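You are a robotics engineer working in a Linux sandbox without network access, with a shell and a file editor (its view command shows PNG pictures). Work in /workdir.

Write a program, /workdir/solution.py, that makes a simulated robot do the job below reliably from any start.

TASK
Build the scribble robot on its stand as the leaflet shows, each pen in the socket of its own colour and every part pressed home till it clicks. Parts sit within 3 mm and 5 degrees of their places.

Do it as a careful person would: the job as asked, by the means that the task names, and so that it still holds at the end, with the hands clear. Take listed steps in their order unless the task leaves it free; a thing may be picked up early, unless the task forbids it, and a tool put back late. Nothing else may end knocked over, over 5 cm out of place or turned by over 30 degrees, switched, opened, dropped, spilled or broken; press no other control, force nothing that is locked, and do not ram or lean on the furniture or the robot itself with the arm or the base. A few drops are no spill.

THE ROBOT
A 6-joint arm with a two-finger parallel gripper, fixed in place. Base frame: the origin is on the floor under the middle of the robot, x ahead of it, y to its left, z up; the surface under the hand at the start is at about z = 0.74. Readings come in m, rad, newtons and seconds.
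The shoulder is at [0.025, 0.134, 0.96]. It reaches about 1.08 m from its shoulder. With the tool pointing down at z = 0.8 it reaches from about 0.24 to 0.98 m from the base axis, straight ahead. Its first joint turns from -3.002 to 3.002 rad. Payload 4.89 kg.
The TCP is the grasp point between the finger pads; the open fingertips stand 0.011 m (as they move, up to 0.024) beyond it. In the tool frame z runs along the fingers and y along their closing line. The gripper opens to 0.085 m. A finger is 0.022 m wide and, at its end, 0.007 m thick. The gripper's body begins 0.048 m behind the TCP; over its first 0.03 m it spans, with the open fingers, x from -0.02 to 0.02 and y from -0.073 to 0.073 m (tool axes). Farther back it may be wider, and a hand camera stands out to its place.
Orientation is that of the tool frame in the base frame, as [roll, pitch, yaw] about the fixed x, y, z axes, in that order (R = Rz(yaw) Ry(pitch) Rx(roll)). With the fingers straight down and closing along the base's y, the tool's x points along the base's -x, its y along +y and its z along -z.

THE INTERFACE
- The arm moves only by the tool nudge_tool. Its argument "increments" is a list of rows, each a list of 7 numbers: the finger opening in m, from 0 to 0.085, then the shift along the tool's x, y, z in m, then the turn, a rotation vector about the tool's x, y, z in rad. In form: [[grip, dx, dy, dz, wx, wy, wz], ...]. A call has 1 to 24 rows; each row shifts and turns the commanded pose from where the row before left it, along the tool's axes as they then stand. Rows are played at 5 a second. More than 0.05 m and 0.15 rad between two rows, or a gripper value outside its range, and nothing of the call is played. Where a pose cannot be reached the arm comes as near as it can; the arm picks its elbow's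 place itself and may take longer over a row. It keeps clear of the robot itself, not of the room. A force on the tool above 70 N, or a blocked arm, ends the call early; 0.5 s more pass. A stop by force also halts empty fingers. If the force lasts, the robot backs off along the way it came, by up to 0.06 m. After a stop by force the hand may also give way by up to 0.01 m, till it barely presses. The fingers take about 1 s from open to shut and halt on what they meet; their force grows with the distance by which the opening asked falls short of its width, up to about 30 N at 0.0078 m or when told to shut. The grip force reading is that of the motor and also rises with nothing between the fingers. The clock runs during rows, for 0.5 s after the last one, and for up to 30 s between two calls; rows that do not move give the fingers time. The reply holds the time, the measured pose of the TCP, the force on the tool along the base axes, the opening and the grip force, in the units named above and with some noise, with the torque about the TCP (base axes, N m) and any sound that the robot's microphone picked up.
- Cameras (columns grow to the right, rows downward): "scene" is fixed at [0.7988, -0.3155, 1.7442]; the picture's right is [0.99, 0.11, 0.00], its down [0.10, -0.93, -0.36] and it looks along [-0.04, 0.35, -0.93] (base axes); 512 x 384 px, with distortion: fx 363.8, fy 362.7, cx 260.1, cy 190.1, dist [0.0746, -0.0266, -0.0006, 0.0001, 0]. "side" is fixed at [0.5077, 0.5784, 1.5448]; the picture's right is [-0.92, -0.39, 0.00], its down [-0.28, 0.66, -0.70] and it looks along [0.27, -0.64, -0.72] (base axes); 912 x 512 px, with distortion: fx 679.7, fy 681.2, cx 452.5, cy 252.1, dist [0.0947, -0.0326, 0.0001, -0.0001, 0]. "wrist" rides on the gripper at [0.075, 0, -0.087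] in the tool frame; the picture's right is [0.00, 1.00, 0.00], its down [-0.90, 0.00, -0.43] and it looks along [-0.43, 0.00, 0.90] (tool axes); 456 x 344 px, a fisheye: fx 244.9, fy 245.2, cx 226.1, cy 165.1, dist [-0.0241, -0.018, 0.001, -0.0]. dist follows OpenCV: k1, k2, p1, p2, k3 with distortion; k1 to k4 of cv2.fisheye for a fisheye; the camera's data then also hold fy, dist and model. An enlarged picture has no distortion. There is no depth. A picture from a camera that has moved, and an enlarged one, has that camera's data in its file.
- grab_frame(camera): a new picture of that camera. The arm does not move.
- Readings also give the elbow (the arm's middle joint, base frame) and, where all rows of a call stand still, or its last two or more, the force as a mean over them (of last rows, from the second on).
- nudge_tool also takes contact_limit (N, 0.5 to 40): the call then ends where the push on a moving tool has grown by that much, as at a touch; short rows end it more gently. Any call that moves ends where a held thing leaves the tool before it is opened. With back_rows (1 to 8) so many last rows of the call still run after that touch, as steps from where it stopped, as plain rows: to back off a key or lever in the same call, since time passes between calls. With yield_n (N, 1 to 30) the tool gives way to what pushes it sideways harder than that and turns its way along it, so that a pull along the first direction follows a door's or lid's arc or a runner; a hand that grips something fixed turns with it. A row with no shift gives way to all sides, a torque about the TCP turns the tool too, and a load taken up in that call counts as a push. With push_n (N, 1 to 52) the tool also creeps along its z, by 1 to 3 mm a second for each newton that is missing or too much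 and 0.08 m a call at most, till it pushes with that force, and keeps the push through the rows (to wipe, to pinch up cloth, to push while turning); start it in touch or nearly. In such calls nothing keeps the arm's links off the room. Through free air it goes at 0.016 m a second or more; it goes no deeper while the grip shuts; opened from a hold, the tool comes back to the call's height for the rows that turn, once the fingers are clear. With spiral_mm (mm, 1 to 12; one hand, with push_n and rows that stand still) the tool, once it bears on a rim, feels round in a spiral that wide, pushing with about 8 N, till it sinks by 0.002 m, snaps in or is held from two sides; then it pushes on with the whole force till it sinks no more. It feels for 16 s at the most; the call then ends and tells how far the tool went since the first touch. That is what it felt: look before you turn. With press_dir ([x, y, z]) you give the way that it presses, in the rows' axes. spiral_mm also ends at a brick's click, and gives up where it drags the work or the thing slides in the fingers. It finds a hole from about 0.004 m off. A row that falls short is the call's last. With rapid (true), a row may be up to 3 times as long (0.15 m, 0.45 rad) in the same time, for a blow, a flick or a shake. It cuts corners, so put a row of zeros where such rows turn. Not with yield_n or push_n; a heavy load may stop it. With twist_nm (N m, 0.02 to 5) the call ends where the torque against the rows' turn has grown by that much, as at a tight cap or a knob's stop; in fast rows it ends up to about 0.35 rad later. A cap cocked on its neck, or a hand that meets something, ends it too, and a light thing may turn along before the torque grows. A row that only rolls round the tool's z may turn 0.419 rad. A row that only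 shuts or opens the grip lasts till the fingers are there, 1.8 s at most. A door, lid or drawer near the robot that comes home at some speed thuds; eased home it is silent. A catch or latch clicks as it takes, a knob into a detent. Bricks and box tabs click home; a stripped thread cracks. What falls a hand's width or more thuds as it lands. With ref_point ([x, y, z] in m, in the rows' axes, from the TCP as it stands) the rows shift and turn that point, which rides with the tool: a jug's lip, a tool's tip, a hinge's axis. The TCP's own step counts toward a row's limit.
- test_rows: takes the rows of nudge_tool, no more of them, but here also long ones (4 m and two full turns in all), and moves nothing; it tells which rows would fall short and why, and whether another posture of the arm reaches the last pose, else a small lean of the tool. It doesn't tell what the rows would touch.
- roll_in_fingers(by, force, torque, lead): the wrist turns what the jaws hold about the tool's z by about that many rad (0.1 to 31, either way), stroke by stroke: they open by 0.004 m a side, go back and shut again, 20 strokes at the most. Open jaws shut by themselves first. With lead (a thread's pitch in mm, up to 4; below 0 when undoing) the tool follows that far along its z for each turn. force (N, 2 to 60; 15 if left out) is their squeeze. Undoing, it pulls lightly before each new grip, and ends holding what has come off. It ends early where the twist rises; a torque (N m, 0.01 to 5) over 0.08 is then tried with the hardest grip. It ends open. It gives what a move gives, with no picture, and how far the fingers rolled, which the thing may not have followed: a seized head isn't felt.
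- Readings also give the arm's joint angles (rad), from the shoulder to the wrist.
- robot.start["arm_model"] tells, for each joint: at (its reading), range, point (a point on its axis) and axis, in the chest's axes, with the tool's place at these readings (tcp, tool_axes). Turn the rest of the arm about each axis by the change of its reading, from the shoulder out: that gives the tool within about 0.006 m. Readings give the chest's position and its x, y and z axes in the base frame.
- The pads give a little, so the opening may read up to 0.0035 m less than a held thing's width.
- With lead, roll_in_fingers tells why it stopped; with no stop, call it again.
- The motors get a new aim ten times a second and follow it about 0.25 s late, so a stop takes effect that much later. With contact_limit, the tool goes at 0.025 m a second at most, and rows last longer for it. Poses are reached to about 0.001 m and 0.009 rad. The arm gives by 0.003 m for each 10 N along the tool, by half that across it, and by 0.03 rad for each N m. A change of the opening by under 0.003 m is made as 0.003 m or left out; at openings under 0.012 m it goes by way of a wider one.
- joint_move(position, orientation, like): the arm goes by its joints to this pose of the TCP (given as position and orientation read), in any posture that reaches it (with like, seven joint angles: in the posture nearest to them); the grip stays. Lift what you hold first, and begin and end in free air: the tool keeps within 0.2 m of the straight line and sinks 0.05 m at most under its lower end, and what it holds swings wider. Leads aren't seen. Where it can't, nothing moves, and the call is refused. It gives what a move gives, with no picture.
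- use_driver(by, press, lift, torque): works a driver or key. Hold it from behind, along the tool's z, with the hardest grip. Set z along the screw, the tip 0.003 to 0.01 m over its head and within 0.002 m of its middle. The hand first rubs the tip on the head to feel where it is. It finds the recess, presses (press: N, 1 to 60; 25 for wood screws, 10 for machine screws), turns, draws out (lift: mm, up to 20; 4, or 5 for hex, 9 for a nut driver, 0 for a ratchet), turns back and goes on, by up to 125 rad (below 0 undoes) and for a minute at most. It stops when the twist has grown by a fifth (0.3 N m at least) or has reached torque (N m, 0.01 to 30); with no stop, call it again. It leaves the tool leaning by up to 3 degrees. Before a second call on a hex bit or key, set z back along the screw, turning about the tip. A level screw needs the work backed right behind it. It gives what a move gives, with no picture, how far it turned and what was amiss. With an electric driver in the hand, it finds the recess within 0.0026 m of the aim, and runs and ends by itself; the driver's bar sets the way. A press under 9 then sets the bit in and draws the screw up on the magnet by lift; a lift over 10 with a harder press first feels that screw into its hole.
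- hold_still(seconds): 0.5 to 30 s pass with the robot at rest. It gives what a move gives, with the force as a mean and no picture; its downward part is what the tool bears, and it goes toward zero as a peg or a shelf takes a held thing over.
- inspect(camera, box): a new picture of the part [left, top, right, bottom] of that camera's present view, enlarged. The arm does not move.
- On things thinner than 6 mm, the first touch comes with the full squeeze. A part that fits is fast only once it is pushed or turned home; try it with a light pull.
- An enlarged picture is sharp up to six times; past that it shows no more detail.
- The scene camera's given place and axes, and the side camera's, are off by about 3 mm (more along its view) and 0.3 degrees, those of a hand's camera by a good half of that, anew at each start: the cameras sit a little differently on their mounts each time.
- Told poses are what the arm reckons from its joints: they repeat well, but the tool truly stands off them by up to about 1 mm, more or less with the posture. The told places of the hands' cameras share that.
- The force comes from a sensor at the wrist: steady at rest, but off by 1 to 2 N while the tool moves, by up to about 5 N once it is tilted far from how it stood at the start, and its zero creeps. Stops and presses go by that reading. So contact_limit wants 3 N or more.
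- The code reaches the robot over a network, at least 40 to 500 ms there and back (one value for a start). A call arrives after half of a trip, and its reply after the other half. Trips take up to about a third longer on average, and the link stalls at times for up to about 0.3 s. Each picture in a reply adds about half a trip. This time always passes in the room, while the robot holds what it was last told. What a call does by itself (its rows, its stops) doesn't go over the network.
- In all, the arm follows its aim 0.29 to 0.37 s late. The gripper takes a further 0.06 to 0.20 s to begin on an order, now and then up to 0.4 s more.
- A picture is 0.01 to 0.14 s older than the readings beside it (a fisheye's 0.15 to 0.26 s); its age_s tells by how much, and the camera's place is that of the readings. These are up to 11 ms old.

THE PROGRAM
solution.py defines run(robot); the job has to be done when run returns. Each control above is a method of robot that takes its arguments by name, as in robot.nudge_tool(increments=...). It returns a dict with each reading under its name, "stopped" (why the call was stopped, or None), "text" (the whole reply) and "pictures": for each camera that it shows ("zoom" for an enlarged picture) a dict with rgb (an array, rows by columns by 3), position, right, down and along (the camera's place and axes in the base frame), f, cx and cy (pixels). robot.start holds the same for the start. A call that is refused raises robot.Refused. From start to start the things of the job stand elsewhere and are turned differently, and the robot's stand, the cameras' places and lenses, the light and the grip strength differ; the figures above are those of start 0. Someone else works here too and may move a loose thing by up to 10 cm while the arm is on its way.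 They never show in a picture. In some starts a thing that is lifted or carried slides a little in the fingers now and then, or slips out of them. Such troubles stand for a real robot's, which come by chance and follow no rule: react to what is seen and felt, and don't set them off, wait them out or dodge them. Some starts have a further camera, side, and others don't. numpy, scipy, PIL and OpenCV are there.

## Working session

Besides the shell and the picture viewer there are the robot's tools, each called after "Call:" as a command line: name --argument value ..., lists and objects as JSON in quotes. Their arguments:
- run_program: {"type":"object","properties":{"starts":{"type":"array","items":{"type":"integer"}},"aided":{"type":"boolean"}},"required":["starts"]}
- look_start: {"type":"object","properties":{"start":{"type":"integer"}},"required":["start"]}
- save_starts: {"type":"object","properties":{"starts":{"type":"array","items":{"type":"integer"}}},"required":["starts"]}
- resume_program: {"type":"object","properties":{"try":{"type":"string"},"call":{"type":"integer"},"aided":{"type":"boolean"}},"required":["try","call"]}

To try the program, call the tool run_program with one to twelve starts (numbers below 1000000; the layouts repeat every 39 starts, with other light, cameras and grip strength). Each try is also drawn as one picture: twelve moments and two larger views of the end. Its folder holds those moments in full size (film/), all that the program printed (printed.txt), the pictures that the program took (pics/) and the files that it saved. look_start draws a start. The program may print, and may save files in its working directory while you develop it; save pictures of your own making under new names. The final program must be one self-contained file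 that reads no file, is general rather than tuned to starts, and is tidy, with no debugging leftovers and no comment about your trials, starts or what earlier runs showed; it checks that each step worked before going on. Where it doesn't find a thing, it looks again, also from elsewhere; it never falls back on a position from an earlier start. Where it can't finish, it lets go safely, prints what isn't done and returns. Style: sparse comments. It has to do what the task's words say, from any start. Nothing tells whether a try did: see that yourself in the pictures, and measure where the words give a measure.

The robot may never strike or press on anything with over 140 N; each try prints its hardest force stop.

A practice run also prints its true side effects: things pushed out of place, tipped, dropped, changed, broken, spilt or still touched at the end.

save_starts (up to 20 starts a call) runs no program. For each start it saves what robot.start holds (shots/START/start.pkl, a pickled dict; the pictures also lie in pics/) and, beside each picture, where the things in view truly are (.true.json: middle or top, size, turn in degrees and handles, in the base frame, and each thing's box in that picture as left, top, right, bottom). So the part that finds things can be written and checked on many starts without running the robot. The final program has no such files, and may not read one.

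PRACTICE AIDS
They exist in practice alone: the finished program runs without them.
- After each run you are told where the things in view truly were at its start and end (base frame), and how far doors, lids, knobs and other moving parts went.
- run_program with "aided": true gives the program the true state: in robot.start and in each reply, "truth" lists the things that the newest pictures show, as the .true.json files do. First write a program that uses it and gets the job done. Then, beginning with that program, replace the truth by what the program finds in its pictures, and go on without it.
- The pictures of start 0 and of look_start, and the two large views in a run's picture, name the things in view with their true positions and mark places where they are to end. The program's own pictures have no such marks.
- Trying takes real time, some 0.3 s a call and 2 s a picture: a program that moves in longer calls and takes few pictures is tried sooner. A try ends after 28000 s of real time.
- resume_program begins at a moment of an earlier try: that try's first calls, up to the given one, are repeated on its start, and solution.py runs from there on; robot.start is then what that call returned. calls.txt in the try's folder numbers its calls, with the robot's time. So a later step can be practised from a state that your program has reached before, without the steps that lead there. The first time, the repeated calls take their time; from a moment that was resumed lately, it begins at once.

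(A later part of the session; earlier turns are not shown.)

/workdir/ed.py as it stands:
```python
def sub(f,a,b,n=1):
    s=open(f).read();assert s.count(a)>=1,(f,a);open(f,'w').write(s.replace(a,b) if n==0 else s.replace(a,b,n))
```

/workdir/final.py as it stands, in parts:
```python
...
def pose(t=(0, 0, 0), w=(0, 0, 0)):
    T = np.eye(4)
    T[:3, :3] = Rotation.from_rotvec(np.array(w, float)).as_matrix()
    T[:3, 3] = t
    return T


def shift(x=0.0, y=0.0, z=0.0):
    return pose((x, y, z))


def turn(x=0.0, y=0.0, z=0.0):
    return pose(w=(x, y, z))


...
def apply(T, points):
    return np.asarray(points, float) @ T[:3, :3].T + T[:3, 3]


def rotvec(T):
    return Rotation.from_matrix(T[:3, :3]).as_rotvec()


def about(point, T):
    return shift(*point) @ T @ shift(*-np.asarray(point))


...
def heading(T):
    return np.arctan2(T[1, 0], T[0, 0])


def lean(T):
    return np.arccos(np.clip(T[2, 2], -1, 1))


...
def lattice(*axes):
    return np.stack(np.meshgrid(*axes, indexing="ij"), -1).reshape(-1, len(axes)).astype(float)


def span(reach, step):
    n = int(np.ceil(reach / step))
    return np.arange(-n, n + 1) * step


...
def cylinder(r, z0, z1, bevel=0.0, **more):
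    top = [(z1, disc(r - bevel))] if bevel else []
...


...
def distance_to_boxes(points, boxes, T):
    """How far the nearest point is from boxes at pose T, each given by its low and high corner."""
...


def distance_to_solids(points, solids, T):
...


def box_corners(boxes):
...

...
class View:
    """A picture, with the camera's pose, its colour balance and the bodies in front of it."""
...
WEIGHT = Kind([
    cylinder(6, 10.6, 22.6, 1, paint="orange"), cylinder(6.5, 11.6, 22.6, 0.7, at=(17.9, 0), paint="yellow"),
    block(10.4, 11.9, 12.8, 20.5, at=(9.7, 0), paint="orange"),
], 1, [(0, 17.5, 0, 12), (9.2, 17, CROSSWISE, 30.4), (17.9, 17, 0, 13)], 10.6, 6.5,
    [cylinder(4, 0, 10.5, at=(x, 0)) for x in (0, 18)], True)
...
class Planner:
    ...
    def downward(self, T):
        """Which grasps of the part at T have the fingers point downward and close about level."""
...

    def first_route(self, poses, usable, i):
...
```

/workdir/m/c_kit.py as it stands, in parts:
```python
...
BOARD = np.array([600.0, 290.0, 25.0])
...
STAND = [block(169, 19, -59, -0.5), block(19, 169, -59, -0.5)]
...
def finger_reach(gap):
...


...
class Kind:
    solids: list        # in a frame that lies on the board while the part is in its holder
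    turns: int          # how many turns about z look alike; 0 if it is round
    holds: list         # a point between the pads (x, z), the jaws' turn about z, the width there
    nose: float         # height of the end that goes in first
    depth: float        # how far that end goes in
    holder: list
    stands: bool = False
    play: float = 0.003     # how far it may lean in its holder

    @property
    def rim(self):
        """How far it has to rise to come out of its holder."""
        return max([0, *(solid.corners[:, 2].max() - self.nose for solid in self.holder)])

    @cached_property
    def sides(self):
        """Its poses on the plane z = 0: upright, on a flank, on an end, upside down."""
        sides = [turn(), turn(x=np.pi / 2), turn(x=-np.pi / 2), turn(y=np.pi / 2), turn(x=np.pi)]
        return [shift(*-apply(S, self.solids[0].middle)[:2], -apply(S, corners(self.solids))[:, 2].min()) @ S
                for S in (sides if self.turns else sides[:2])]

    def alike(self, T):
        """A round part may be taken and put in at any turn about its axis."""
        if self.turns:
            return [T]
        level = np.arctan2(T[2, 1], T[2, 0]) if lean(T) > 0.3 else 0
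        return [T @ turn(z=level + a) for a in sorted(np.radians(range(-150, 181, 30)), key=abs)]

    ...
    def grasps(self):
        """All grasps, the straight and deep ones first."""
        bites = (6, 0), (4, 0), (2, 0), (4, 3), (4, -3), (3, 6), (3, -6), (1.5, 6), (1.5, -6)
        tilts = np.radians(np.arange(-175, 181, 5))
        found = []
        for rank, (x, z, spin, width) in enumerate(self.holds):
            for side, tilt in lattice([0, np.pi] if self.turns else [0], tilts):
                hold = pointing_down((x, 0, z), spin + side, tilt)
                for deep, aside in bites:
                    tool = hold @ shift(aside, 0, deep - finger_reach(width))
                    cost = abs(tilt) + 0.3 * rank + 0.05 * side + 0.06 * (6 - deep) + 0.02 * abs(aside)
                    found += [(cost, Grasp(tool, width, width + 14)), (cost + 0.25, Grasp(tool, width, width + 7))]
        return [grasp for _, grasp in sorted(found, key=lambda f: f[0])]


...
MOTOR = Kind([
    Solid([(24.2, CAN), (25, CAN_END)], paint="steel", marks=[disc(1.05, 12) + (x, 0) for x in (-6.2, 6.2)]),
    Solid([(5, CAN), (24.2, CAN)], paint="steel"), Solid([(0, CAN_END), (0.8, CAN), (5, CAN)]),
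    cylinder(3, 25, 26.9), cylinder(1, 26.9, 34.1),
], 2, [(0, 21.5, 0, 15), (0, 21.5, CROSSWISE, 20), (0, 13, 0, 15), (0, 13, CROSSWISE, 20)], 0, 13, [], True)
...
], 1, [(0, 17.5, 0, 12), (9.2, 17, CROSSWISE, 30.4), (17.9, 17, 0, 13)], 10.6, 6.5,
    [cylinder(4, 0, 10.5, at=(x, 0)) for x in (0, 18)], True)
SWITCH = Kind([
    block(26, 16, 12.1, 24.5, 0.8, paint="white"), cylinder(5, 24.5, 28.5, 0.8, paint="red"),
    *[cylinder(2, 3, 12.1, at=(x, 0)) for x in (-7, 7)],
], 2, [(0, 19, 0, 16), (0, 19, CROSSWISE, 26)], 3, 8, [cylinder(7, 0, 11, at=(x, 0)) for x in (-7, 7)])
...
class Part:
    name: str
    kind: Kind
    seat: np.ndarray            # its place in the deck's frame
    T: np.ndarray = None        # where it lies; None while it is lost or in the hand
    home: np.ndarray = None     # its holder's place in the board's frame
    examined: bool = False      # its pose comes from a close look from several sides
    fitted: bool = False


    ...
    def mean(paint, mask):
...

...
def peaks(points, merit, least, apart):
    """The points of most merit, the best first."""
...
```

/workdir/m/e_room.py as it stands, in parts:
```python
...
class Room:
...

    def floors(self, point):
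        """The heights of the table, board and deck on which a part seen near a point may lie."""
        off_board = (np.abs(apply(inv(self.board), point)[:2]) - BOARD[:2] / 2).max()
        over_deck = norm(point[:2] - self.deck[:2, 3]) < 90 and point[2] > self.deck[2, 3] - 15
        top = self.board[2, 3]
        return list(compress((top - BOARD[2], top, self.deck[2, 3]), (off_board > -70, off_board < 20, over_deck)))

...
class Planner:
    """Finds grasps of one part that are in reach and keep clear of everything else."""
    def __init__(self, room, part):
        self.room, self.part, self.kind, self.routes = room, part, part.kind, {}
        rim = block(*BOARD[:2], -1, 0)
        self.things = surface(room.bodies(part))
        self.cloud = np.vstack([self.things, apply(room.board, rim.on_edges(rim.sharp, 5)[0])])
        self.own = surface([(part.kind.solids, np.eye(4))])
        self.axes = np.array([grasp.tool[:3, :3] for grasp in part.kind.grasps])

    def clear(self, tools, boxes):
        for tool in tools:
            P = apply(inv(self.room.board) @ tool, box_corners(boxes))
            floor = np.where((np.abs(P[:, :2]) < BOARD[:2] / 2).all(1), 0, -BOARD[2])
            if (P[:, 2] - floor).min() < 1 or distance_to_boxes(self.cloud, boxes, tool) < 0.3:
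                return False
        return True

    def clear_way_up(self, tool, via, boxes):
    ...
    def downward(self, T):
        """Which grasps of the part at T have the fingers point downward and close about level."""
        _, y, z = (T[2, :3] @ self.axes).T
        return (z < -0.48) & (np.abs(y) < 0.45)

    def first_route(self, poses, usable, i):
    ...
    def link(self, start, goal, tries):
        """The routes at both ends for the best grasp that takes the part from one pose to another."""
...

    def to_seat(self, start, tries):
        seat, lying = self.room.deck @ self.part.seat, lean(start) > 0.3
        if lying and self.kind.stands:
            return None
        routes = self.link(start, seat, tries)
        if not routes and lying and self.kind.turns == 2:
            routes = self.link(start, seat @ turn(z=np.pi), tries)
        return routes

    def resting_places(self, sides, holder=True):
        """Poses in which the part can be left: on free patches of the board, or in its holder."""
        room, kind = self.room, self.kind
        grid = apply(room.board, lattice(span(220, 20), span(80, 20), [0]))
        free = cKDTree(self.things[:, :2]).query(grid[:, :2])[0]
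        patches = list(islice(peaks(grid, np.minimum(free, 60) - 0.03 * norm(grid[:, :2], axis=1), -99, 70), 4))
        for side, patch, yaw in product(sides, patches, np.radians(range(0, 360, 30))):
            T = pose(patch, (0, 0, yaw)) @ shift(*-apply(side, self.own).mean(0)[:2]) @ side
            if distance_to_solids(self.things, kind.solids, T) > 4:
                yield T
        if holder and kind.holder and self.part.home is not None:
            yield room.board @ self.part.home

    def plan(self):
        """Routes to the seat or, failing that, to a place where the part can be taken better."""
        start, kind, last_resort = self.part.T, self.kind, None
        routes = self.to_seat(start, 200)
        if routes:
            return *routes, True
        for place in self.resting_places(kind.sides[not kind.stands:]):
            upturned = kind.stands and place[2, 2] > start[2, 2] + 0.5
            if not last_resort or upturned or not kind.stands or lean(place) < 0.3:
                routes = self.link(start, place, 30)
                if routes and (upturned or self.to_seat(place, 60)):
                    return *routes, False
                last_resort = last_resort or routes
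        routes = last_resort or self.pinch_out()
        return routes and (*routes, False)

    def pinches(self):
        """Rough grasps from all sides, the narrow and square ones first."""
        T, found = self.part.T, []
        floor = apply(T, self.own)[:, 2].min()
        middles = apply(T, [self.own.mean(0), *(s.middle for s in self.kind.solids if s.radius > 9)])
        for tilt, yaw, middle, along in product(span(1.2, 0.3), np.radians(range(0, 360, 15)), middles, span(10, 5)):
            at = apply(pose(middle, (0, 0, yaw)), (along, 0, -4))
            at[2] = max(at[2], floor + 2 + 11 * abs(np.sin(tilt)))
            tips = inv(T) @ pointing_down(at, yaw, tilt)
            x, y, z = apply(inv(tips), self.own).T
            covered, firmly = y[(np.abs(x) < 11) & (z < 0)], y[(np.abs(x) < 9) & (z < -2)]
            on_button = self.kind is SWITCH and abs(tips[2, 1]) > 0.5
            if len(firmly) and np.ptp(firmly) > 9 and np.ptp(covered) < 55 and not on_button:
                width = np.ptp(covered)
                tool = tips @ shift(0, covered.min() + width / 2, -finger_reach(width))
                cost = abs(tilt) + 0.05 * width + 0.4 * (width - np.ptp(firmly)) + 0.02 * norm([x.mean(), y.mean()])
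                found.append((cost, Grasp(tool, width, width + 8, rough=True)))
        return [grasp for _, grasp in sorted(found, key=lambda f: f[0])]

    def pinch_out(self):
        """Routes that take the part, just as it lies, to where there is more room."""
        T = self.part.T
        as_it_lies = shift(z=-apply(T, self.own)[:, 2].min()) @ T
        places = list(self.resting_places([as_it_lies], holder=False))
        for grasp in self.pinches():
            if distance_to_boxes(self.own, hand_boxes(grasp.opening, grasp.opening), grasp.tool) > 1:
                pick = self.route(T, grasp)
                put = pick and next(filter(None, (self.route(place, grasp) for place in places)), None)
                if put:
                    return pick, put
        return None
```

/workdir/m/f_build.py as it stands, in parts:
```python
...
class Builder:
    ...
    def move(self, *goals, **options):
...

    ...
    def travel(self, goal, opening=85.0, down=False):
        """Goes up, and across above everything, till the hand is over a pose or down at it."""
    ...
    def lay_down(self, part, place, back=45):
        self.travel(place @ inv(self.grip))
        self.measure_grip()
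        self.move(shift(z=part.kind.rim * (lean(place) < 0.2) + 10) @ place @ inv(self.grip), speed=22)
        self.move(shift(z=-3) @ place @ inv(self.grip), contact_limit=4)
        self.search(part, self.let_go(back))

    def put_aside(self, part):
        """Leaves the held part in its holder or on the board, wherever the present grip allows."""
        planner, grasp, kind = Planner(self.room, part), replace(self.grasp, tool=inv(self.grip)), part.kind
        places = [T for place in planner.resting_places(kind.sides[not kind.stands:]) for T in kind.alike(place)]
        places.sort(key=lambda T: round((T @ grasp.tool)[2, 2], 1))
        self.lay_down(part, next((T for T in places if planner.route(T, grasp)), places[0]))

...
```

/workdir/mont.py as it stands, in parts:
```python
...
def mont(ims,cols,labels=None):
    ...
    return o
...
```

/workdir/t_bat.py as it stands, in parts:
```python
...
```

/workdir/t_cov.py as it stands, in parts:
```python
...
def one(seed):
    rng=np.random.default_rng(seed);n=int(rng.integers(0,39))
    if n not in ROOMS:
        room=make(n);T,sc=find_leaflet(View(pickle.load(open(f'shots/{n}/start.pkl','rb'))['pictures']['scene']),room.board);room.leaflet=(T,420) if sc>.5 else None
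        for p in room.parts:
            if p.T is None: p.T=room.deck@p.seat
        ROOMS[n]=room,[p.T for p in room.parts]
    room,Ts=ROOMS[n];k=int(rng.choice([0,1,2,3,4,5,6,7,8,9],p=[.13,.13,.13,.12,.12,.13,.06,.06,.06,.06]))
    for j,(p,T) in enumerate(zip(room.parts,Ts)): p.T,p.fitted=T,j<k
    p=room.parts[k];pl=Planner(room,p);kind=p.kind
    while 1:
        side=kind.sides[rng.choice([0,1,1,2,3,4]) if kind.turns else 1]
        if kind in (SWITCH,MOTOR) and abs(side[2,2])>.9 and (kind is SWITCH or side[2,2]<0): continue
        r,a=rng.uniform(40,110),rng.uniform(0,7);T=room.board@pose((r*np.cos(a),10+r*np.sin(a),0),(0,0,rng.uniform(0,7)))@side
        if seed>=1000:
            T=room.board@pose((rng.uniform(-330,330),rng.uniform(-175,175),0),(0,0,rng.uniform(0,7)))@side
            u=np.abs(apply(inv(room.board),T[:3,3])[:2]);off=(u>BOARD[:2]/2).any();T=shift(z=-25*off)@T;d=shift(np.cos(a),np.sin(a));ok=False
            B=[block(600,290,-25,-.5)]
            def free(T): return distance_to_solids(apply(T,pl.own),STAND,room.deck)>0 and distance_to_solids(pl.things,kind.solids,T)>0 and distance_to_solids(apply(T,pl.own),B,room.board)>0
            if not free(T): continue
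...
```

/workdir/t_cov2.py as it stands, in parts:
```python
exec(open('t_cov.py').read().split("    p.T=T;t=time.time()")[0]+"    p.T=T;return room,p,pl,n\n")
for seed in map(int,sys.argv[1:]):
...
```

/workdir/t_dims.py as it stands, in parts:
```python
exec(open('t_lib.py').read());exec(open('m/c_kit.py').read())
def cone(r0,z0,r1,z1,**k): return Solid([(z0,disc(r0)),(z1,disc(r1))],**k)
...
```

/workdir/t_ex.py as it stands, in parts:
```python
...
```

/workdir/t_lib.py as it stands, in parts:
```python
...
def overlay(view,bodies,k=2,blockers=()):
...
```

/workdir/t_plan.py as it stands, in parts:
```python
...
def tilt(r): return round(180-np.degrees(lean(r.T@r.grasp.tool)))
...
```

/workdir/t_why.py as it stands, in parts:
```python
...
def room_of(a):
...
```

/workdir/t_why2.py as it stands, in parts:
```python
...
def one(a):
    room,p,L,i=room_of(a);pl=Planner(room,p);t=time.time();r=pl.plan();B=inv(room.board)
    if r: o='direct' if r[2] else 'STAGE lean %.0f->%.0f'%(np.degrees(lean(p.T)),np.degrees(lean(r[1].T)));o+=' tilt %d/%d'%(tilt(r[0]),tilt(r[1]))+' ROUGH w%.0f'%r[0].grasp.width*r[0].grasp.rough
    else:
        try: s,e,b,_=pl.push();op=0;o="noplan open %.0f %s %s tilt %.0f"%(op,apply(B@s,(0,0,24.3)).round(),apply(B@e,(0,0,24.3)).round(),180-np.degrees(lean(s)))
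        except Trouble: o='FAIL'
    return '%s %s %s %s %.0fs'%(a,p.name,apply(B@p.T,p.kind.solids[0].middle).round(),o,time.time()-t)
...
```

```bash
cd /workdir; export OMP_NUM_THREADS=1 OPENBLAS_NUM_THREADS=1; python3 - <<'E'
from ed import sub
s=open('m/e_room.py').read()
a=s.index("    def to_seat(self, start, tries):");b=s.index("    def pinches(self):")
s=s[:a]+'''    def to_seat(self, start, tries):
        if self.kind.stands and lean(start) > 0.3:
            return None
        return self.link(start, self.room.deck @ self.part.seat, tries)

    def free_places(self, sides):
        """Poses on free patches of the board, other than those in which the part has been left before."""
        grid = apply(self.room.board, lattice(span(220, 20), span(80, 20), [0]))
        free = cKDTree(self.things[:, :2]).query(grid[:, :2])[0]
        patches = list(islice(peaks(grid, np.minimum(free, 80) - 0.03 * norm(grid[:, :2], axis=1), -99, 70), 4))
        for side, patch, yaw in product(sides, patches, np.radians(range(0, 360, 30))):
            T = pose(patch, (0, 0, yaw)) @ shift(*-apply(side, self.own).mean(0)[:2]) @ side
            new = all(norm(T[:3, 3] - S[:3, 3]) + 40 * norm(rotvec(inv(T) @ S)) > 30 for S in self.part.stops)
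            if new and distance_to_solids(self.things, self.kind.solids, T) > 4:
                yield T

    @cached_property
    def places(self):
        """Where the part can be left; its holder serves for one that cannot stand by itself."""
        if self.kind.stands:
            return list(self.free_places(self.kind.sides))
        holder = [] if self.part.home is None else [self.room.board @ self.part.home]
        return [*self.free_places(self.kind.sides[1:]), *holder]

    def leads_to_seat(self, T):
        """Whether the part gets from T to its seat, at once or after being turned upright in stages."""
        key = T.tobytes()
        if key not in self.prospects:
            higher = [S for S in self.places if self.kind.stands and S[2, 2] > T[2, 2] + 0.5]
            self.prospects[key] = bool(self.to_seat(T, 60)) or any(
                self.link(T, S, 30) and self.leads_to_seat(S) for S in higher)
        return self.prospects[key]

    def plan(self):
        """Routes to the seat or, failing that, to a place where the part can be taken better."""
        start, last_resort = self.part.T, None
        routes = self.to_seat(start, 200)
        if routes:
            return *routes, True
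        for place in self.places:
            routes = self.link(start, place, 30)
            if routes and self.leads_to_seat(place):
                return *routes, False
            last_resort = last_resort or routes
        routes = last_resort or self.pinch_out()
        return routes and (*routes, False)

'''+s[b:]
s=s.replace("places = list(self.resting_places([as_it_lies], holder=False))","places = list(self.free_places([as_it_lies]))")
s=s.replace("self.room, self.part, self.kind, self.routes = room, part, part.kind, {}","self.room, self.part, self.kind = room, part, part.kind\n        self.routes, self.prospects = {}, {}")
open('m/e_room.py','w').write(s)
sub('m/c_kit.py','''        sides = [turn(), turn(x=np.pi / 2), turn(x=-np.pi / 2), turn(y=np.pi / 2), turn(x=np.pi)]
''','''        other = turn(y=np.pi / 2) if self.turns == 2 else turn(x=-np.pi / 2)
        sides = [turn(), turn(x=np.pi / 2), other, turn(x=np.pi)]
''')
sub('m/c_kit.py',"upright, on a flank, on an end, upside down","upright, on one flank or another, upside down")
sub('m/c_kit.py','''        """A round part may be taken and put in at any turn about its axis."""
        if self.turns:
            return [T]
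''','''        """The poses that come to the same as T; a standing part keeps its way round unless it is round."""
        if self.turns:
            return [T, T @ turn(z=np.pi)] if self.turns == 2 and lean(T) > 0.3 else [T]
''')
sub('m/c_kit.py',"    fitted: bool = False\n","    stops: tuple = ()           # where it has been put down on the way\n    fitted: bool = False\n")
sub('m/f_build.py','''        self.travel(place @ inv(self.grip))
''','''        part.stops += (place,)
        self.travel(place @ inv(self.grip))
''')
sub('m/f_build.py',"for place in planner.resting_places(kind.sides[not kind.stands:]) for T","for place in planner.places for T")
sub('t_cov.py',"rng.choice([0,1,1,2,3,4])","rng.choice([0,1,1,2,2,3])")
E
./mk.sh m/y_drop.py
cat > t_chain.py <<'E'
# plays whole recoveries offline, with noise on each put-down
import collections
exec(open('t_cov.py').read().split("    while 1:")[0]+'''
    while 1:
        side=kind.sides[rng.choice([0,1,1,2,2,3]) if kind.turns else 1]
        if kind in (SWITCH,MOTOR) and abs(side[2,2])>.9 and (kind is SWITCH or side[2,2]<0): continue
        T=room.board@pose((p.home[0,3]*rng.uniform(.4,1.1)+rng.normal()*15,p.home[1,3]+rng.normal()*35,0),(0,0,rng.uniform(0,7)))@side
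        if (np.abs(apply(inv(room.board),T[:3,3])[:2])<(280,125)).all() and distance_to_solids(apply(T,pl.own),STAND,room.deck)>0 and distance_to_solids(pl.things,kind.solids,T)>0: break
    p.T=T;p.stops=();o=[];t=time.time();B=inv(room.board)
    for step in range(8):
        r=Planner(room,p).plan()
        if not r: o.append('NOPLAN');break
        o.append('%d/%d%s'%(tilt(r[0]),tilt(r[1]),'R'*r[0].grasp.rough)+('' if r[2] else '>%.0f'%np.degrees(lean(r[1].T))))
        if r[2]: break
        p.stops+=(r[1].T,);c=apply(r[1].T,kind.solids[0].middle)
        p.T=about(c,pose(rng.normal(size=3)*(1,1,.35),rng.normal(size=3)*(.01,.01,.04)))@r[1].T
    else: o.append('LOOP')
    return '%d L%d %s lean %.0f %s %s %.0fs'%(seed,n,p.name,np.degrees(lean(T)),apply(B,T[:3,3])[:2].round(),' '.join(o),time.time()-t)
''')
if __name__=='__main__':
    from multiprocessing import Pool
    seeds=range(int(sys.argv[1]),int(sys.argv[2])) if len(sys.argv)==3 else map(int,sys.argv[1:])
    with Pool(2) as P:
        for l in P.imap(one,seeds): print(l,flush=True)
E
sed -i "s/o='noplan open.*/o='x'/; /try: s,e,b,_=pl.push/d; s/        except Trouble: o='FAIL'/        o='FAIL'/" t_why2.py
timeout 200 python3 t_why2.py 023_63:25 023_63:31 023_55:25 023_63:228 023_63:234 023_73:328 023_73:334
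nohup python3 t_chain.py 0 160 > v/chain1.txt 2>&1 &
sleep 330; cat v/chain1.txt | awk '{n=gsub(/>/,">")} n>2 || /NOPLAN|LOOP|Error|File/' ; wc -l v/chain1.txt; sort -t' ' -k1 v/chain1.txt | awk '{print $NF}' | sort -n | tail -5
```

```text
023_63:25 weight [233. -95.   6.] STAGE lean 90->90 tilt 35/35 35s
023_63:31 weight [-106.  -87.    6.] STAGE lean 90->90 tilt 25/25 32s
023_55:25 weight [250. -55.   6.] STAGE lean 89->90 tilt 2/0 32s
023_63:228 battery [166.  32.  16.] STAGE lean 113->90 tilt 38/15 2s
023_63:234 battery [-162.   82.    9.] STAGE lean 90->90 tilt 5/5 2s
023_73:328 battery [125.  50.  23.] STAGE lean 180->90 tilt 45/45 15s
023_73:334 battery [-163.   78.   13.] STAGE lean 90->90 tilt 10/10 5s
9 L16 switch lean 90 [226.   5.] NOPLAN 4s
10 L30 weight lean 90 [238. -79.] 40/40>90 19/20>90 14/15>90 15/15>90 15/15>90 20/20>90 31/30>90 31/30>90 LOOP 222s
17 v/chain1.txt
4s
8s
18s
23s
222s
```

```bash
cd /workdir; export OMP_NUM_THREADS=1 OPENBLAS_NUM_THREADS=1; pkill -f t_chain.py; cat v/chain1.txt; cat > t_dbg.py <<'E'
exec(open('t_why.py').read().split("if __name__=='__main__':\n  for a")[0])
room,p,L,i=room_of(sys.argv[1]);pl=Planner(room,p);B=inv(room.board)
for place in pl.places[0:48:12]+pl.places[48:96:5]:
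    us=pl.downward(place);t=time.time();picks=[(i,pl.first_route([place],us[None],i)) for i in np.flatnonzero(us)]
    ok=[(i,r) for i,r in picks if r and r.grasp.width>20]
    print(apply(B,place[:3,3]).round(),round(np.degrees(lean(place))),round(np.degrees(heading(B@place))),len(ok),sorted(set(round(180-np.degrees(lean(r.grasp.tool))) for i,r in ok)),bool(pl.to_seat(place,60)),'%.1f'%(time.time()-t))
E
python3 t_dbg.py 023_63:31
```

```text
0 L33 switch lean 90 [84. -4.] 30/60 0s
1 L18 red pen lean 90 [-160.   76.] 5/5>90 50/40 3s
2 L32 switch lean 90 [211.  86.] 15/15>90 35/55 3s
3 L31 weight lean 0 [209. -93.] 0/0 0s
4 L28 second lamp lean 90 [-147.  -59.] 0/0R>90 20/20>90 50/40 3s
5 L26 purple pen lean 90 [-216.  -66.] 60/60>90 61/30 2s
6 L17 switch lean 90 [165.  40.] 25/25>90 60/30 18s
7 L36 blue pen lean 90 [-114.  -65.] 25/25>90 60/30 8s
8 L28 red pen lean 90 [-141.  -19.] 35/55 1s
9 L16 switch lean 90 [226.   5.] NOPLAN 4s
10 L30 weight lean 90 [238. -79.] 40/40>90 19/20>90 14/15>90 15/15>90 15/15>90 20/20>90 31/30>90 31/30>90 LOOP 222s
11 L5 first lamp lean 90 [-145.  -52.] 60/30 0s
12 L23 red pen lean 90 [-205.   93.] 5/5>90 60/30 23s
13 L34 green pen lean 90 [-71.  68.] 30/60 3s
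14 L5 switch lean 90 [225.   3.] 40/50 0s
15 L36 purple pen lean 90 [-227.   86.] 5/5>90 61/30 2s
16 L21 first lamp lean 90 [-84. -50.] 25/25>90 55/35 1s
17 L28 weight lean 180 [177. -88.] 35/35>180 15/15>180 25/25>180 31/30>180 24/25>180 25/25>180 10/10>180 25/25>180 LOOP 255s
18 L34 battery lean 90 [101.  65.] 0/0R>90 23/25>90 55/35>0 0/0 13s
19 L22 blue pen lean 90 [-255.  -33.] 60/30 0s
20 L34 first lamp lean 90 [-83. -29.] 0/0R>90 61/30 3s
21 L11 second lamp lean 90 [-130.   15.] 35/35>90 20/20>90 61/30 11s
[133. -87. -11.] 0 45 214 [0, 5, 10, 15, 20, 25, 30, 35, 40, 45, 50, 55, 60] True 31.1
[-147.   73.  -11.] 0 45 162 [0, 5, 10, 15, 20, 25] True 21.2
[-107.  -87.  -11.] 0 45 82 [0, 5, 10, 15, 20, 25] True 33.2
[113.  73. -11.] 0 45 96 [0, 5, 10, 15, 20, 25, 30, 35, 40, 45] True 30.1
[122. -75.   6.] 90 45 214 [30, 35, 40, 45, 50, 55, 60, 65, 70, 75, 80, 85, 90, 95, 100, 105, 110, 115, 120] False 9.3
[153. -93.   6.] 90 -165 226 [60, 65, 70, 75, 80, 85, 90, 95, 100, 105, 110, 115, 120, 125, 130, 135, 140, 145, 150] False 11.0
[135. -62.   6.] 90 -15 236 [30, 35, 40, 45, 50, 55, 60, 65, 70, 75, 80, 85, 90, 95, 100, 105, 110, 115, 120, 125] False 10.3
[-145.   62.    6.] 90 135 92 [65, 70, 75, 80, 85, 90, 95, 100, 105, 110] False 5.7
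[-127.   93.    6.] 90 -75 132 [75, 80, 85, 90, 95, 100, 105, 110, 115] False 8.9
[-118.  -85.    6.] 90 75 82 [85, 90, 95, 100, 105, 110, 115] False 5.6
[-82. -85.   6.] 90 -135 82 [65, 70, 75, 80, 85, 90, 95, 100, 105, 110, 115] False 4.7
[-113.  -67.    6.] 90 15 106 [30, 35, 40, 45, 50, 55, 60, 65, 70, 75, 80, 85, 90, 95] False 5.7
[125.  62.   6.] 90 165 176 [60, 65, 70, 75, 80, 85, 90, 95, 100, 105] False 11.5
[125.  98.   6.] 90 -45 176 [70, 75, 80, 85, 90, 95, 100, 105, 110, 115] False 11.8
```

```bash
cd /workdir; export OMP_NUM_THREADS=1 OPENBLAS_NUM_THREADS=1; python3 - <<'E'
from ed import sub
sub('m/e_room.py','''        if self.kind.stands:
            return list(self.free_places(self.kind.sides))
        holder = [] if self.part.home is None else [self.room.board @ self.part.home]
        return [*self.free_places(self.kind.sides[1:]), *holder]
''','''        kind, home = self.kind, self.part.home
        holder = [self.room.board @ home] if kind.holder and home is not None else []
        lying = self.free_places(kind.sides[1:])
        return [*self.free_places(kind.sides[:1]), *holder, *lying] if kind.stands else [*lying, *holder]
''')
sub('m/e_room.py','"""Where the part can be left; its holder serves for one that cannot stand by itself."""','"""Where the part can be left, the best first."""')
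sub('m/e_room.py','''    def floors(self, point):''','''    def above_ground(self, points):
        """How high points are over the board or, beside it, over the table."""
        P = apply(inv(self.board), points)
        return P[..., 2] + BOARD[2] * (np.abs(P[..., :2]) > BOARD[:2] / 2).any(-1)

    def floors(self, point):''')
sub('m/e_room.py','''        for tool in tools:
            P = apply(inv(self.room.board) @ tool, box_corners(boxes))
            floor = np.where((np.abs(P[:, :2]) < BOARD[:2] / 2).all(1), 0, -BOARD[2])
            if (P[:, 2] - floor).min() < 1 or distance_to_boxes(self.cloud, boxes, tool) < 0.3:
                return False
        return True
''','''        return all(self.room.above_ground(apply(tool, box_corners(boxes))).min() > 1
                   and distance_to_boxes(self.cloud, boxes, tool) > 0.3 for tool in tools)
''')
sub('m/e_room.py','''        self.axes = np.array([grasp.tool[:3, :3] for grasp in part.kind.grasps])
''','')
sub('m/e_room.py','''        """Which grasps of the part at T have the fingers point downward and close about level."""
        _, y, z = (T[2, :3] @ self.axes).T
        return (z < -0.48) & (np.abs(y) < 0.45)
''','''        """Which grasps of the part at T have the fingers point downward, close about level and miss the ground."""
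        across, closing, along, middle = (T @ self.kind.fingertips)[:, :3].transpose(2, 0, 1)
        low = self.room.above_ground(np.array([middle - 11 * across, middle + 11 * across])).min(0)
        return (along[:, 2] < -0.48) & (np.abs(closing[:, 2]) < 0.45) & (low > 1)
''')
sub('m/c_kit.py','''        return [grasp for _, grasp in sorted(found, key=lambda f: f[0])]

''','''        return [grasp for _, grasp in sorted(found, key=lambda f: f[0])]

    @cached_property
    def fingertips(self):
        return np.array([grasp.tool @ shift(z=finger_reach(grasp.width)) for grasp in self.grasps])

''')
E
./mk.sh m/y_drop.py; sed -n '88,98p' runs/023_start63/trace.txt | cut -c1-170; grep -A12 "STAGE \[23" runs/023_start55/trace.txt | head -14 | cut -c1-170;  grep -A10 "STAGE \[2[23]" runs/023_start46/trace.txt runs/023_start73/trace.txt runs/023_start43/trace.txt -h | head -50 | cut -c1-150
timeout 200 python3 t_why2.py 023_63:25 023_63:31 023_55:25 023_63:228 023_63:234 023_73:328 023_73:334
```

```text
== advance weight t339 call 134
  plan STAGE [230.6  -79.77   0.01] [ 0.   0.  -0.1]  w 30.4 44.4 tips [ 9.2  3.2 11.7] tilt 45/45 back 45 out [0. 0. 0.] cpu 1.9
  #48 weight sc 0.72 sh 0.88  on board [-115.41  -68.75    6.26] [88.4 21.8 23.8]
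    t381 5  F [-1.7, 4.2, -2.6] gap 44.8 
  #49 grip 0.67/0.86 0.74/0.86 d [ 1.3   0.65 -0.2 ] [-0.1  0.1  0.1] !SLID weight
    t385 12 [-109.04  -87.61  -70.42] [88.2 21.6 24.1] F [-1.3, 4.4, -2.7] gap 30.4 
== lay_down weight t385 call 142
  #50 grip 0.76/0.85 0.76/0.81 d [-0.01 -0.01  0.02] [-0.1 -0.   0.2] 
    t399 4 [231.44 -92.2  -70.55] [ 0.  -0.3 -0.5] F [1.7, -4.3, 1.5] gap 30.4 touch
== search weight t402 call 150
  #53 EXAMINE [231. -82.  22.] n 3 low -0.6 score 0.69 [226.84 -94.64   5.43] axis [-0. -1. -0.] cpu 18.7
  plan STAGE [230.07 -80.39   0.  ] [ 0.  0. -0.]  w 30.4 37.4 tips [ 9.2 -1.7 11.1] tilt 30/60 back 45 out [0. 0. 0.] cpu 1.0
  #138 weight sc 0.60 sh 0.70  on board [-95.86 -97.39   5.93] [-84.1 -36.7  34.6]
    t1498 5  F [0.4, 0.5, -1.1] gap 37.8 
  #139 grip 0.68/0.65 0.68/0.66 d [-0.18  0.02 -0.01] [-0.2 -0.1 -0.2] 
    t1502 12 [-103.7  -100.34  -70.68] [-84.2 -36.9  34.5] F [0.3, 0.0, -1.5] gap 30.4 
== lay_down weight t1502 call 468
  #140 grip 0.83/0.83 0.83/0.77 d [ 0.   -0.05  0.2 ] [-0.  -0.2 -0.1] 
    t1514 4 [229.39 -91.49 -74.48] [-0.2  0.1 -0. ] F [-1.2, 1.2, 1.8] gap 30.4 touch
== search weight t1517 call 475
  #143 EXAMINE [230. -81.  18.] n 3 low 10.2 score 0.76 [229.81 -80.15  16.19] axis [0. 0. 1.] cpu 16.8
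FAILED weight it could not be brought to its socket
== advance switch t1558 call 484
  plan direct  w 16.0 30.0 tips [ 0.5 -0.  13. ] tilt 5/5 back 45 out [0. 0. 0.] cpu 0.1
023_63:25 weight [233. -95.   6.] STAGE lean 90->90 tilt 35/35 1s
023_63:31 weight [-106.  -87.    6.] STAGE lean 90->90 tilt 25/25 1s
023_55:25 weight [250. -55.   6.] STAGE lean 89->90 tilt 2/0 2s
023_63:228 battery [166.  32.  16.] STAGE lean 113->90 tilt 38/15 3s
023_63:234 battery [-162.   82.    9.] STAGE lean 90->90 tilt 5/5 2s
023_73:328 battery [125.  50.  23.] STAGE lean 180->90 tilt 45/45 5s
023_73:334 battery [-163.   78.   13.] STAGE lean 90->90 tilt 10/10 6s
```

```bash
cd /workdir; export OMP_NUM_THREADS=1 OPENBLAS_NUM_THREADS=1; cat > t_v.py <<'E'
exec(open('t_ex.py').read().split("def one")[0])
L=pickle.load(open('runs/023_start63/log.pkl','rb'));ims=[];lab=[]
for i in (48,49,50,51,52,53):
    l=L[i];v=View(l['pic'],l['T'],l['balance'],[]);home=l['board']@l['parts'][1][2]
    b=[(WEIGHT.holder,home)] if i>50 else [(WEIGHT.solids,l['fits'][0 if i==50 else -1][2])]
    ims.append(cv2.resize(overlay(v,b,1.0),(500,500),interpolation=cv2.INTER_AREA));lab.append(i)
cv2.imwrite('v/a.png',mont(ims,3,lab))
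E
python3 t_v.py
```

```text
(no output)
```

View /workdir/v/a.png

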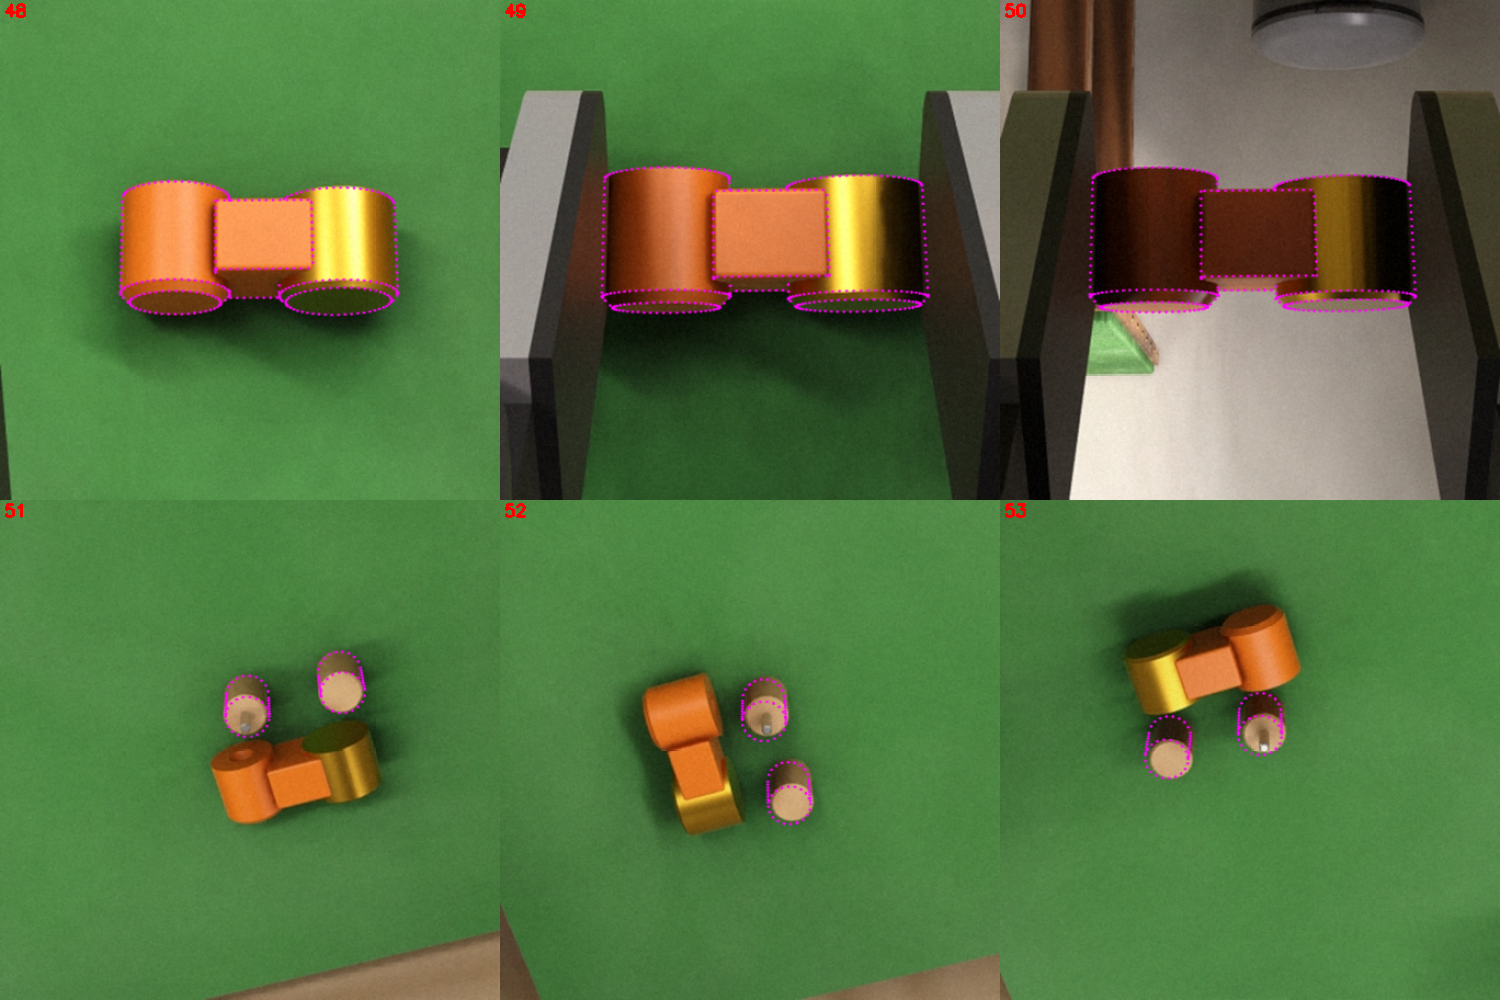

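```bash
cd /workdir; export OMP_NUM_THREADS=1 OPENBLAS_NUM_THREADS=1; python3 - <<'E'
from ed import sub
sub('m/e_room.py','''        holder = [self.room.board @ home] if kind.holder and home is not None else []
        lying = self.free_places(kind.sides[1:])
        return [*self.free_places(kind.sides[:1]), *holder, *lying] if kind.stands else [*lying, *holder]
''','''        if kind.stands:
            return list(self.free_places(kind.sides))
        return [*self.free_places(kind.sides[1:]), *([] if home is None else [self.room.board @ home])]
''')
sub('m/e_room.py','"""Where the part can be left, the best first."""','"""Where the part can be left; its holder serves for one that cannot stand by itself."""')
sub('m/e_room.py',"T = pose(patch, (0, 0, yaw)) @ shift(*-apply(side, self.own).mean(0)[:2]) @ side","T = pose(patch, (0, 0, yaw)) @ shift(*-apply(side, self.own).mean(0)[:2], self.kind.drop) @ side")
sub('m/e_room.py','''    def leads_to_seat(self, T):
        """Whether the part gets from T to its seat, at once or after being turned upright in stages."""
        key = T.tobytes()
''','''    def leads_to_seat(self, place):
        """Whether the part gets from a place to its seat, at once or after being turned upright in stages."""
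        key, T = place.tobytes(), shift(z=-self.kind.drop) @ place
''')
sub('m/c_kit.py',"    play: float = 0.003 ","    drop: float = 0.0       # slanting fingers may have to let it go this far above the board\n    play: float = 0.003 ")
sub('m/c_kit.py',"[cylinder(4, 0, 10.5, at=(x, 0)) for x in (0, 18)], True)","[cylinder(4, 0, 10.5), cylinder(1, 10.5, 16.5), cylinder(4, 0, 11.5, at=(18, 0))], True, drop=9)")
sub('m/f_build.py',"self.move(shift(z=-3) @ place @ inv(self.grip), contact_limit=4)","self.move(shift(z=-3 - part.kind.drop) @ place @ inv(self.grip), contact_limit=4)")
sub('t_chain.py',"p.T=about(c,","p.T=shift(z=-kind.drop)@about(c,")
E
./mk.sh m/y_drop.py
timeout 200 python3 t_why2.py 023_63:25 023_63:31 023_55:25 
nohup python3 t_chain.py 0 200 > v/chain1.txt 2>&1 &
sleep 500; cat v/chain1.txt | awk '{n=gsub(/>/,">")} n>2 || /NOPLAN|LOOP|Error|File|weight/' ; wc -l v/chain1.txt; awk '{print $NF}' v/chain1.txt | sort -n | tail -5
```

```text
023_63:25 weight [233. -95.   6.] STAGE lean 90->90 tilt 2/0 2s
023_63:31 weight [-106.  -87.    6.] STAGE lean 90->90 tilt 25/25 2s
023_55:25 weight [250. -55.   6.] STAGE lean 89->90 tilt 2/0 2s
3 L31 weight lean 0 [209. -93.] 0/0 0s
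9 L16 switch lean 90 [226.   5.] NOPLAN 5s
10 L30 weight lean 90 [238. -79.] 60/30>0 1/0 1s
17 L28 weight lean 180 [177. -88.] 35/35>180 15/15>180 25/25>180 31/30>180 24/25>180 25/25>180 40/50>90 10/10>90 LOOP 221s
18 L34 battery lean 90 [101.  65.] 0/0R>90 23/25>90 55/35>0 0/0 12s
22 L30 weight lean 90 [ 85. -14.] 60/30>0 0/0 1s
26 L33 weight lean 90 [135. -45.] 15/15>90 61/30>0 0/0 5s
27 L0 switch lean 90 [87. 51.] NOPLAN 9s
38 L9 weight lean 90 [205. -58.] 35/35>90 56/35>0 0/0 3s
40 L21 battery lean 90 [157. -27.] 5/5>90 20/20>90 26/25>90 30/60>0 1/0 73s
43 L19 motor lean 90 [ 62. -47.] 17/17R>90 15/15>90 30/60>0 1/0 23s
44 L26 weight lean 0 [177. -52.] 10/10 0s
67 v/chain1.txt
25s
26s
27s
73s
221s
```

```bash
cd /workdir; export OMP_NUM_THREADS=1 OPENBLAS_NUM_THREADS=1; pkill -f t_chain.py; awk '{n=gsub(/>/,">")} NR>44 && (n>2 || /NOPLAN|LOOP|Error|File|weight/)' v/chain1.txt; wc -l v/chain1.txt; python3 - <<'E'
from ed import sub
sub('m/c_kit.py',"(1.5, 6), (1.5, -6)\n","(1.5, 6), (1.5, -6), (2, 8), (2, -8)\n")
sub('m/c_kit.py',"drop=9","drop=11")
sub('t_cov.py',"    for j,(p,T) in enumerate","    if 5000<=seed<6000: k=1\n    if 6000<=seed<7000: k=2\n    for j,(p,T) in enumerate")
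E
./mk.sh m/y_drop.py
timeout 560 python3 t_chain.py 5000 5050
```

```text
44 L26 weight lean 0 [177. -52.] 10/10 0s
67 v/chain1.txt
5000 L17 weight lean 90 [101. -26.] 0/0R>90 60/30>0 0/0 5s
5001 L4 weight lean 90 [126. -84.] 25/25>90 61/30>0 1/0 5s
5002 L27 weight lean 90 [110. -34.] 15/15>90 60/30>0 1/0 5s
5003 L10 weight lean 90 [179. -59.] 30/30>90 59/30>0 0/0 4s
5004 L0 weight lean 0 [119. -76.] 0/0 0s
5005 L31 weight lean 90 [ 119. -116.] 25/25>90 54/35>0 1/0 5s
5006 L10 weight lean 180 [ 187. -117.] 55/35>90 36/55>0 0/0 5s
5007 L20 weight lean 180 [100. -66.] 60/30>90 34/55>0 1/0 11s
5008 L28 weight lean 90 [214. -68.] 50/40>0 0/0 1s
5009 L15 weight lean 90 [180. -61.] 10/10>90 60/30>0 1/0 5s
5010 L9 weight lean 90 [208. -79.] 35/55>0 0/0 2s
5011 L3 weight lean 90 [ 184. -118.] 35/55>0 1/0 1s
5012 L10 weight lean 180 [112. -53.] 60/30>90 56/35>0 1/0 4s
5013 L10 weight lean 90 [ 155. -112.] 30/30>90 51/40>0 0/0 3s
5014 L17 weight lean 90 [200. -56.] 0/0>90 55/35>0 1/0 3s
5015 L36 weight lean 90 [139. -73.] 60/30>0 0/0 2s
5016 L26 weight lean 90 [122. -63.] 20/20>90 61/30>0 1/0 3s
5017 L1 weight lean 0 [184. -96.] 0/0 0s
5018 L18 weight lean 90 [218. -34.] 0/0R>90 24/25>90 55/35>0 1/0 7s
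5019 L12 weight lean 180 [114. -16.] 10/10>180 60/30>90 46/45>0 1/0 26s
5020 L19 weight lean 90 [248. -41.] 20/20>90 55/35>0 1/0 8s
5021 L14 weight lean 90 [104. -79.] 20/20>90 56/35>0 1/0 11s
5022 L5 weight lean 90 [ 177. -106.] 30/30>90 60/30>0 0/0 3s
5023 L7 weight lean 180 [103. -86.] 60/30>90 31/60>0 1/0 9s
5024 L1 weight lean 90 [172. -95.] 45/45>0 1/0 1s
5025 L35 weight lean 180 [ 246. -111.] 60/30>90 56/35>0 0/0 5s
5026 L0 weight lean 180 [ 165. -110.] 30/30>180 25/25>180 60/30>90 31/60>0 2/0 42s
5027 L24 weight lean 90 [104. -80.] 60/30>0 1/0 2s
5028 L27 weight lean 90 [192. -75.] 5/5>90 55/35>0 1/0 6s
5029 L20 weight lean 90 [177. -30.] 55/35>0 0/0 2s
5030 L26 weight lean 90 [ 227. -108.] 35/55>0 1/0 2s
5031 L34 weight lean 90 [183. -44.] 60/30>0 0/0 2s
5032 L36 weight lean 90 [137. -10.] 60/30>0 1/0 1s
5033 L38 weight lean 90 [  79. -121.] 10/10>90 50/40>0 0/0 5s
5034 L0 weight lean 90 [241. -56.] 17/17R>90 59/30>0 1/0 4s
5035 L27 weight lean 90 [108. -96.] 10/10>90 56/35>0 0/0 3s
5036 L8 weight lean 90 [ 71. -70.] 0/0R>90 11/10>90 51/40>0 1/0 6s
5037 L18 weight lean 180 [151. -72.] 60/30>90 40/50>0 0/0 11s
5038 L7 weight lean 180 [ 244. -104.] 35/35>180 60/30>90 36/55>0 1/0 18s
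5039 L37 weight lean 90 [  87. -105.] 60/30>0 1/0 2s
5040 L14 weight lean 0 [ 92. -82.] 0/0 0s
5041 L29 weight lean 0 [ 236. -110.] 0/0 0s
5042 L11 weight lean 90 [207. -94.] 20/20>90 60/30>0 0/0 5s
5043 L22 weight lean 0 [193. -76.] 0/0 0s
5044 L4 weight lean 90 [ 175. -119.] 35/55>0 1/0 1s
5045 L2 weight lean 90 [198. -68.] 35/55>0 1/0 1s
5046 L14 weight lean 0 [107. -59.] 0/0 0s
5047 L9 weight lean 0 [ 78. -92.] 0/0 0s
5048 L14 weight lean 90 [146. -63.] 0/0>90 59/30>0 1/0 10s
5049 L34 weight lean 0 [177. -67.] 0/0 0s
```

```bash
cd /workdir; for r in 46 73 55 50; do echo "--- $r"; grep -B9 "TROUBLE" runs/023_start$r/trace.txt | awk '/^--$/{if(keep)print buf; buf="";keep=0;next} {buf=buf"\n"substr($0,1,150)} /TROUBLE/&&!/slipped|could not be|cannot get/{keep=1} END{if(keep)print buf}' | grep -v "^  #.* deck\|leaflet\|locate_deck" | sed 's/  */ /g' | head -60; done
```

```text
--- 46
--- 73

 #184 EXAMINE [35. 50. 17.] n 2 low -0.7 score 0.00 [ 1.07 51.14 9.61] axis [-0.02 0.01 -1. ] cpu 3.9
 #187 EXAMINE [55. 70. 5.] n 3 low 12.5 score 0.02 [32.52 71.82 28.62] axis [0.58 0.56 0.6 ] cpu 8.8
 #192 EXAMINE [-75. 60. 53.] n 3 low 37.0 score 0.15 [-50.37 45.55 50.18] axis [-0.66 0.27 -0.7 ] cpu 14.6
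 #196 EXAMINE [ 20. -160. 89.] n 3 low -25.5 score 0.14 [ 18.34 -168. -17.06] axis [ 0. 1. -0.06] cpu 11.7
 #199 EXAMINE [ 75. 195. 41.] n 3 low 48.3 score 0.18 [ 56.66 200.03 57.97] axis [ 0.03 -0.95 -0.3 ] cpu 10.0
 #202 EXAMINE [ 70. -165. 23.] n 3 low -25.5 score 0.14 [ 69.61 -193.59 -17.33] axis [-0. -1. 0.02] cpu 9.2
 #206 EXAMINE [ 50. 190. 29.] n 3 low 6.4 score 0.22 [ 56.42 216.46 22.53] axis [ 0.04 -0.97 -0.25] cpu 8.2
 #209 EXAMINE [-155. 230. -7.] n 3 low -25.2 score 0.29 [-134.34 240.62 -16.68] axis [-0.04 1. -0.06] cpu 9.7
 #212 EXAMINE [-25. -40. 83.] n 3 low 48.0 score 0.25 [ -3.38 -44.45 62.68] axis [-0.92 0.05 -0.39] cpu 15.7
!! TROUBLE in search it was not found

 plan direct w 14.0 28.0 tips [ 0. -0. 12.5] tilt 0/0 back 45 out [0. 0. 0.] cpu 0.1
 #285 first lamp sc 0.78 sh 0.93 on board [-164.8 -60.44 0. ] [-0. 0. 0.]
 plan direct w 14.0 28.0 tips [ 0. -0. 12.5] tilt 0/0 back 45 out [0. 0. 0.] cpu 0.1
 #286 first lamp sc 0.75 sh 0.92 on board [-164.63 -60.01 0.01] [-0. -0. -0.]
 t2825 5 F [0.8, 0.5, 0.2] gap 27.5 
 #287 grip 0.66/0.55 0.68/0.60 d [-0.06 -0.05 0.37] [-0.1 0. 0.2] 
 t2830 12 [-111.47 -70.95 -40.04] [0.1 0.2 0.1] F [1.4, 1.0, 0.2] gap 14.0 
== insert second lamp t2830 call 848
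 DROPPED second lamp lift at row 1 of 5
!! TROUBLE in insert it slipped out of the fingers
== advance second lamp t2842 call 853
== search second lamp t2842 call 853
 #294 EXAMINE [-165. -90. 5.] n 3 low 0.1 score 0.76 [-162.06 -89.27 7.12] axis [-0.91 -0.41 0. ] cpu 12.3
 plan STAGE [-178.62 75.14 6.97] [-11.9 89.4 11.9] w 14.0 28.0 tips [ 4.2 0. 21.1] tilt 5/5 back 45 out [0. 0. 0.] cpu 2.3
 #295 first lamp sc 0.67 sh 0.80 on board [-147.38 -82.47 7.06] [ 113.7 24.4 -114.1]
 t2890 5 F [0.9, 0.4, 0.8] gap 28.1 touch
!! TROUBLE in advance the fingers met something
--- 55

== lay_down weight t903 call 287
 #88 grip 0.76/0.71 0.77/0.73 d [-0.03 0.03 -0.03] [-0.1 -0.1 -0.2] 
 t912 4 [-103.66 -101.45 -79.97] [-85. -34.7 35.2] F [0.4, -0.5, -0.5] gap 30.4 touch
== search weight t915 call 294
 #91 EXAMINE [-108. -87. 7.] n 3 low -0.0 score 0.78 [-107.69 -86.91 6.03] axis [-0.7 0.71 0. ] cpu 30.4
== advance weight t929 call 301
 plan STAGE [-95.09 -98.32 6.47] [-84.9 -35.1 35.1] w 30.4 37.4 tips [ 9.2 0.8 10.3] tilt 20/20 back 45 out [0. 0. 0.] cpu 0.8
 #92 weight sc 0.00 sh 0.00 on board [-95.86 -99.84 6.01] [-85.7 -31.5 29.4]
 t973 5 F [0.3, -0.6, -1.0] gap 37.1 
!! TROUBLE in advance the fingers did not close on it

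 #219 grip 0.69/0.69 0.75/0.56 d [ 0.04 0.02 -0.56] [ 0. -0. -0.2] 
 t2167 [ 0.56 0.02 13.88] [-0.1 0.2 -0.1] F [-0.6, 0.4, 1.0] gap 13.4 
 #221 grip 0.68/0.67 0.75/0.61 d [ 0.03 -0.06 -0.47] [-0.1 0. 0.1] 
 t2170 [ 0.71 0.03 10.92] [-0.2 0.3 0. ] F [-0.5, 0.1, 0.8] gap 13.4 
 t2172 4 [ 0.57 -0.25 8.42] [-0.2 0.3 0. ] F [-0.2, 1.1, 0.7] gap 13.4 touch
 t2173 7.3 [ 0.41 -0.2 2.16] [-0.2 0.1 -0. ] F [0.2, 0.0, 1.9] gap 13.4 
 #222 grip 0.61/0.60 0.70/0.69 d [ 1.88 -0.08 -8.38] [ 0.1 -3.4 -0. ] !SLID second lamp
!! TROUBLE in insert it did not click
--- 50
```

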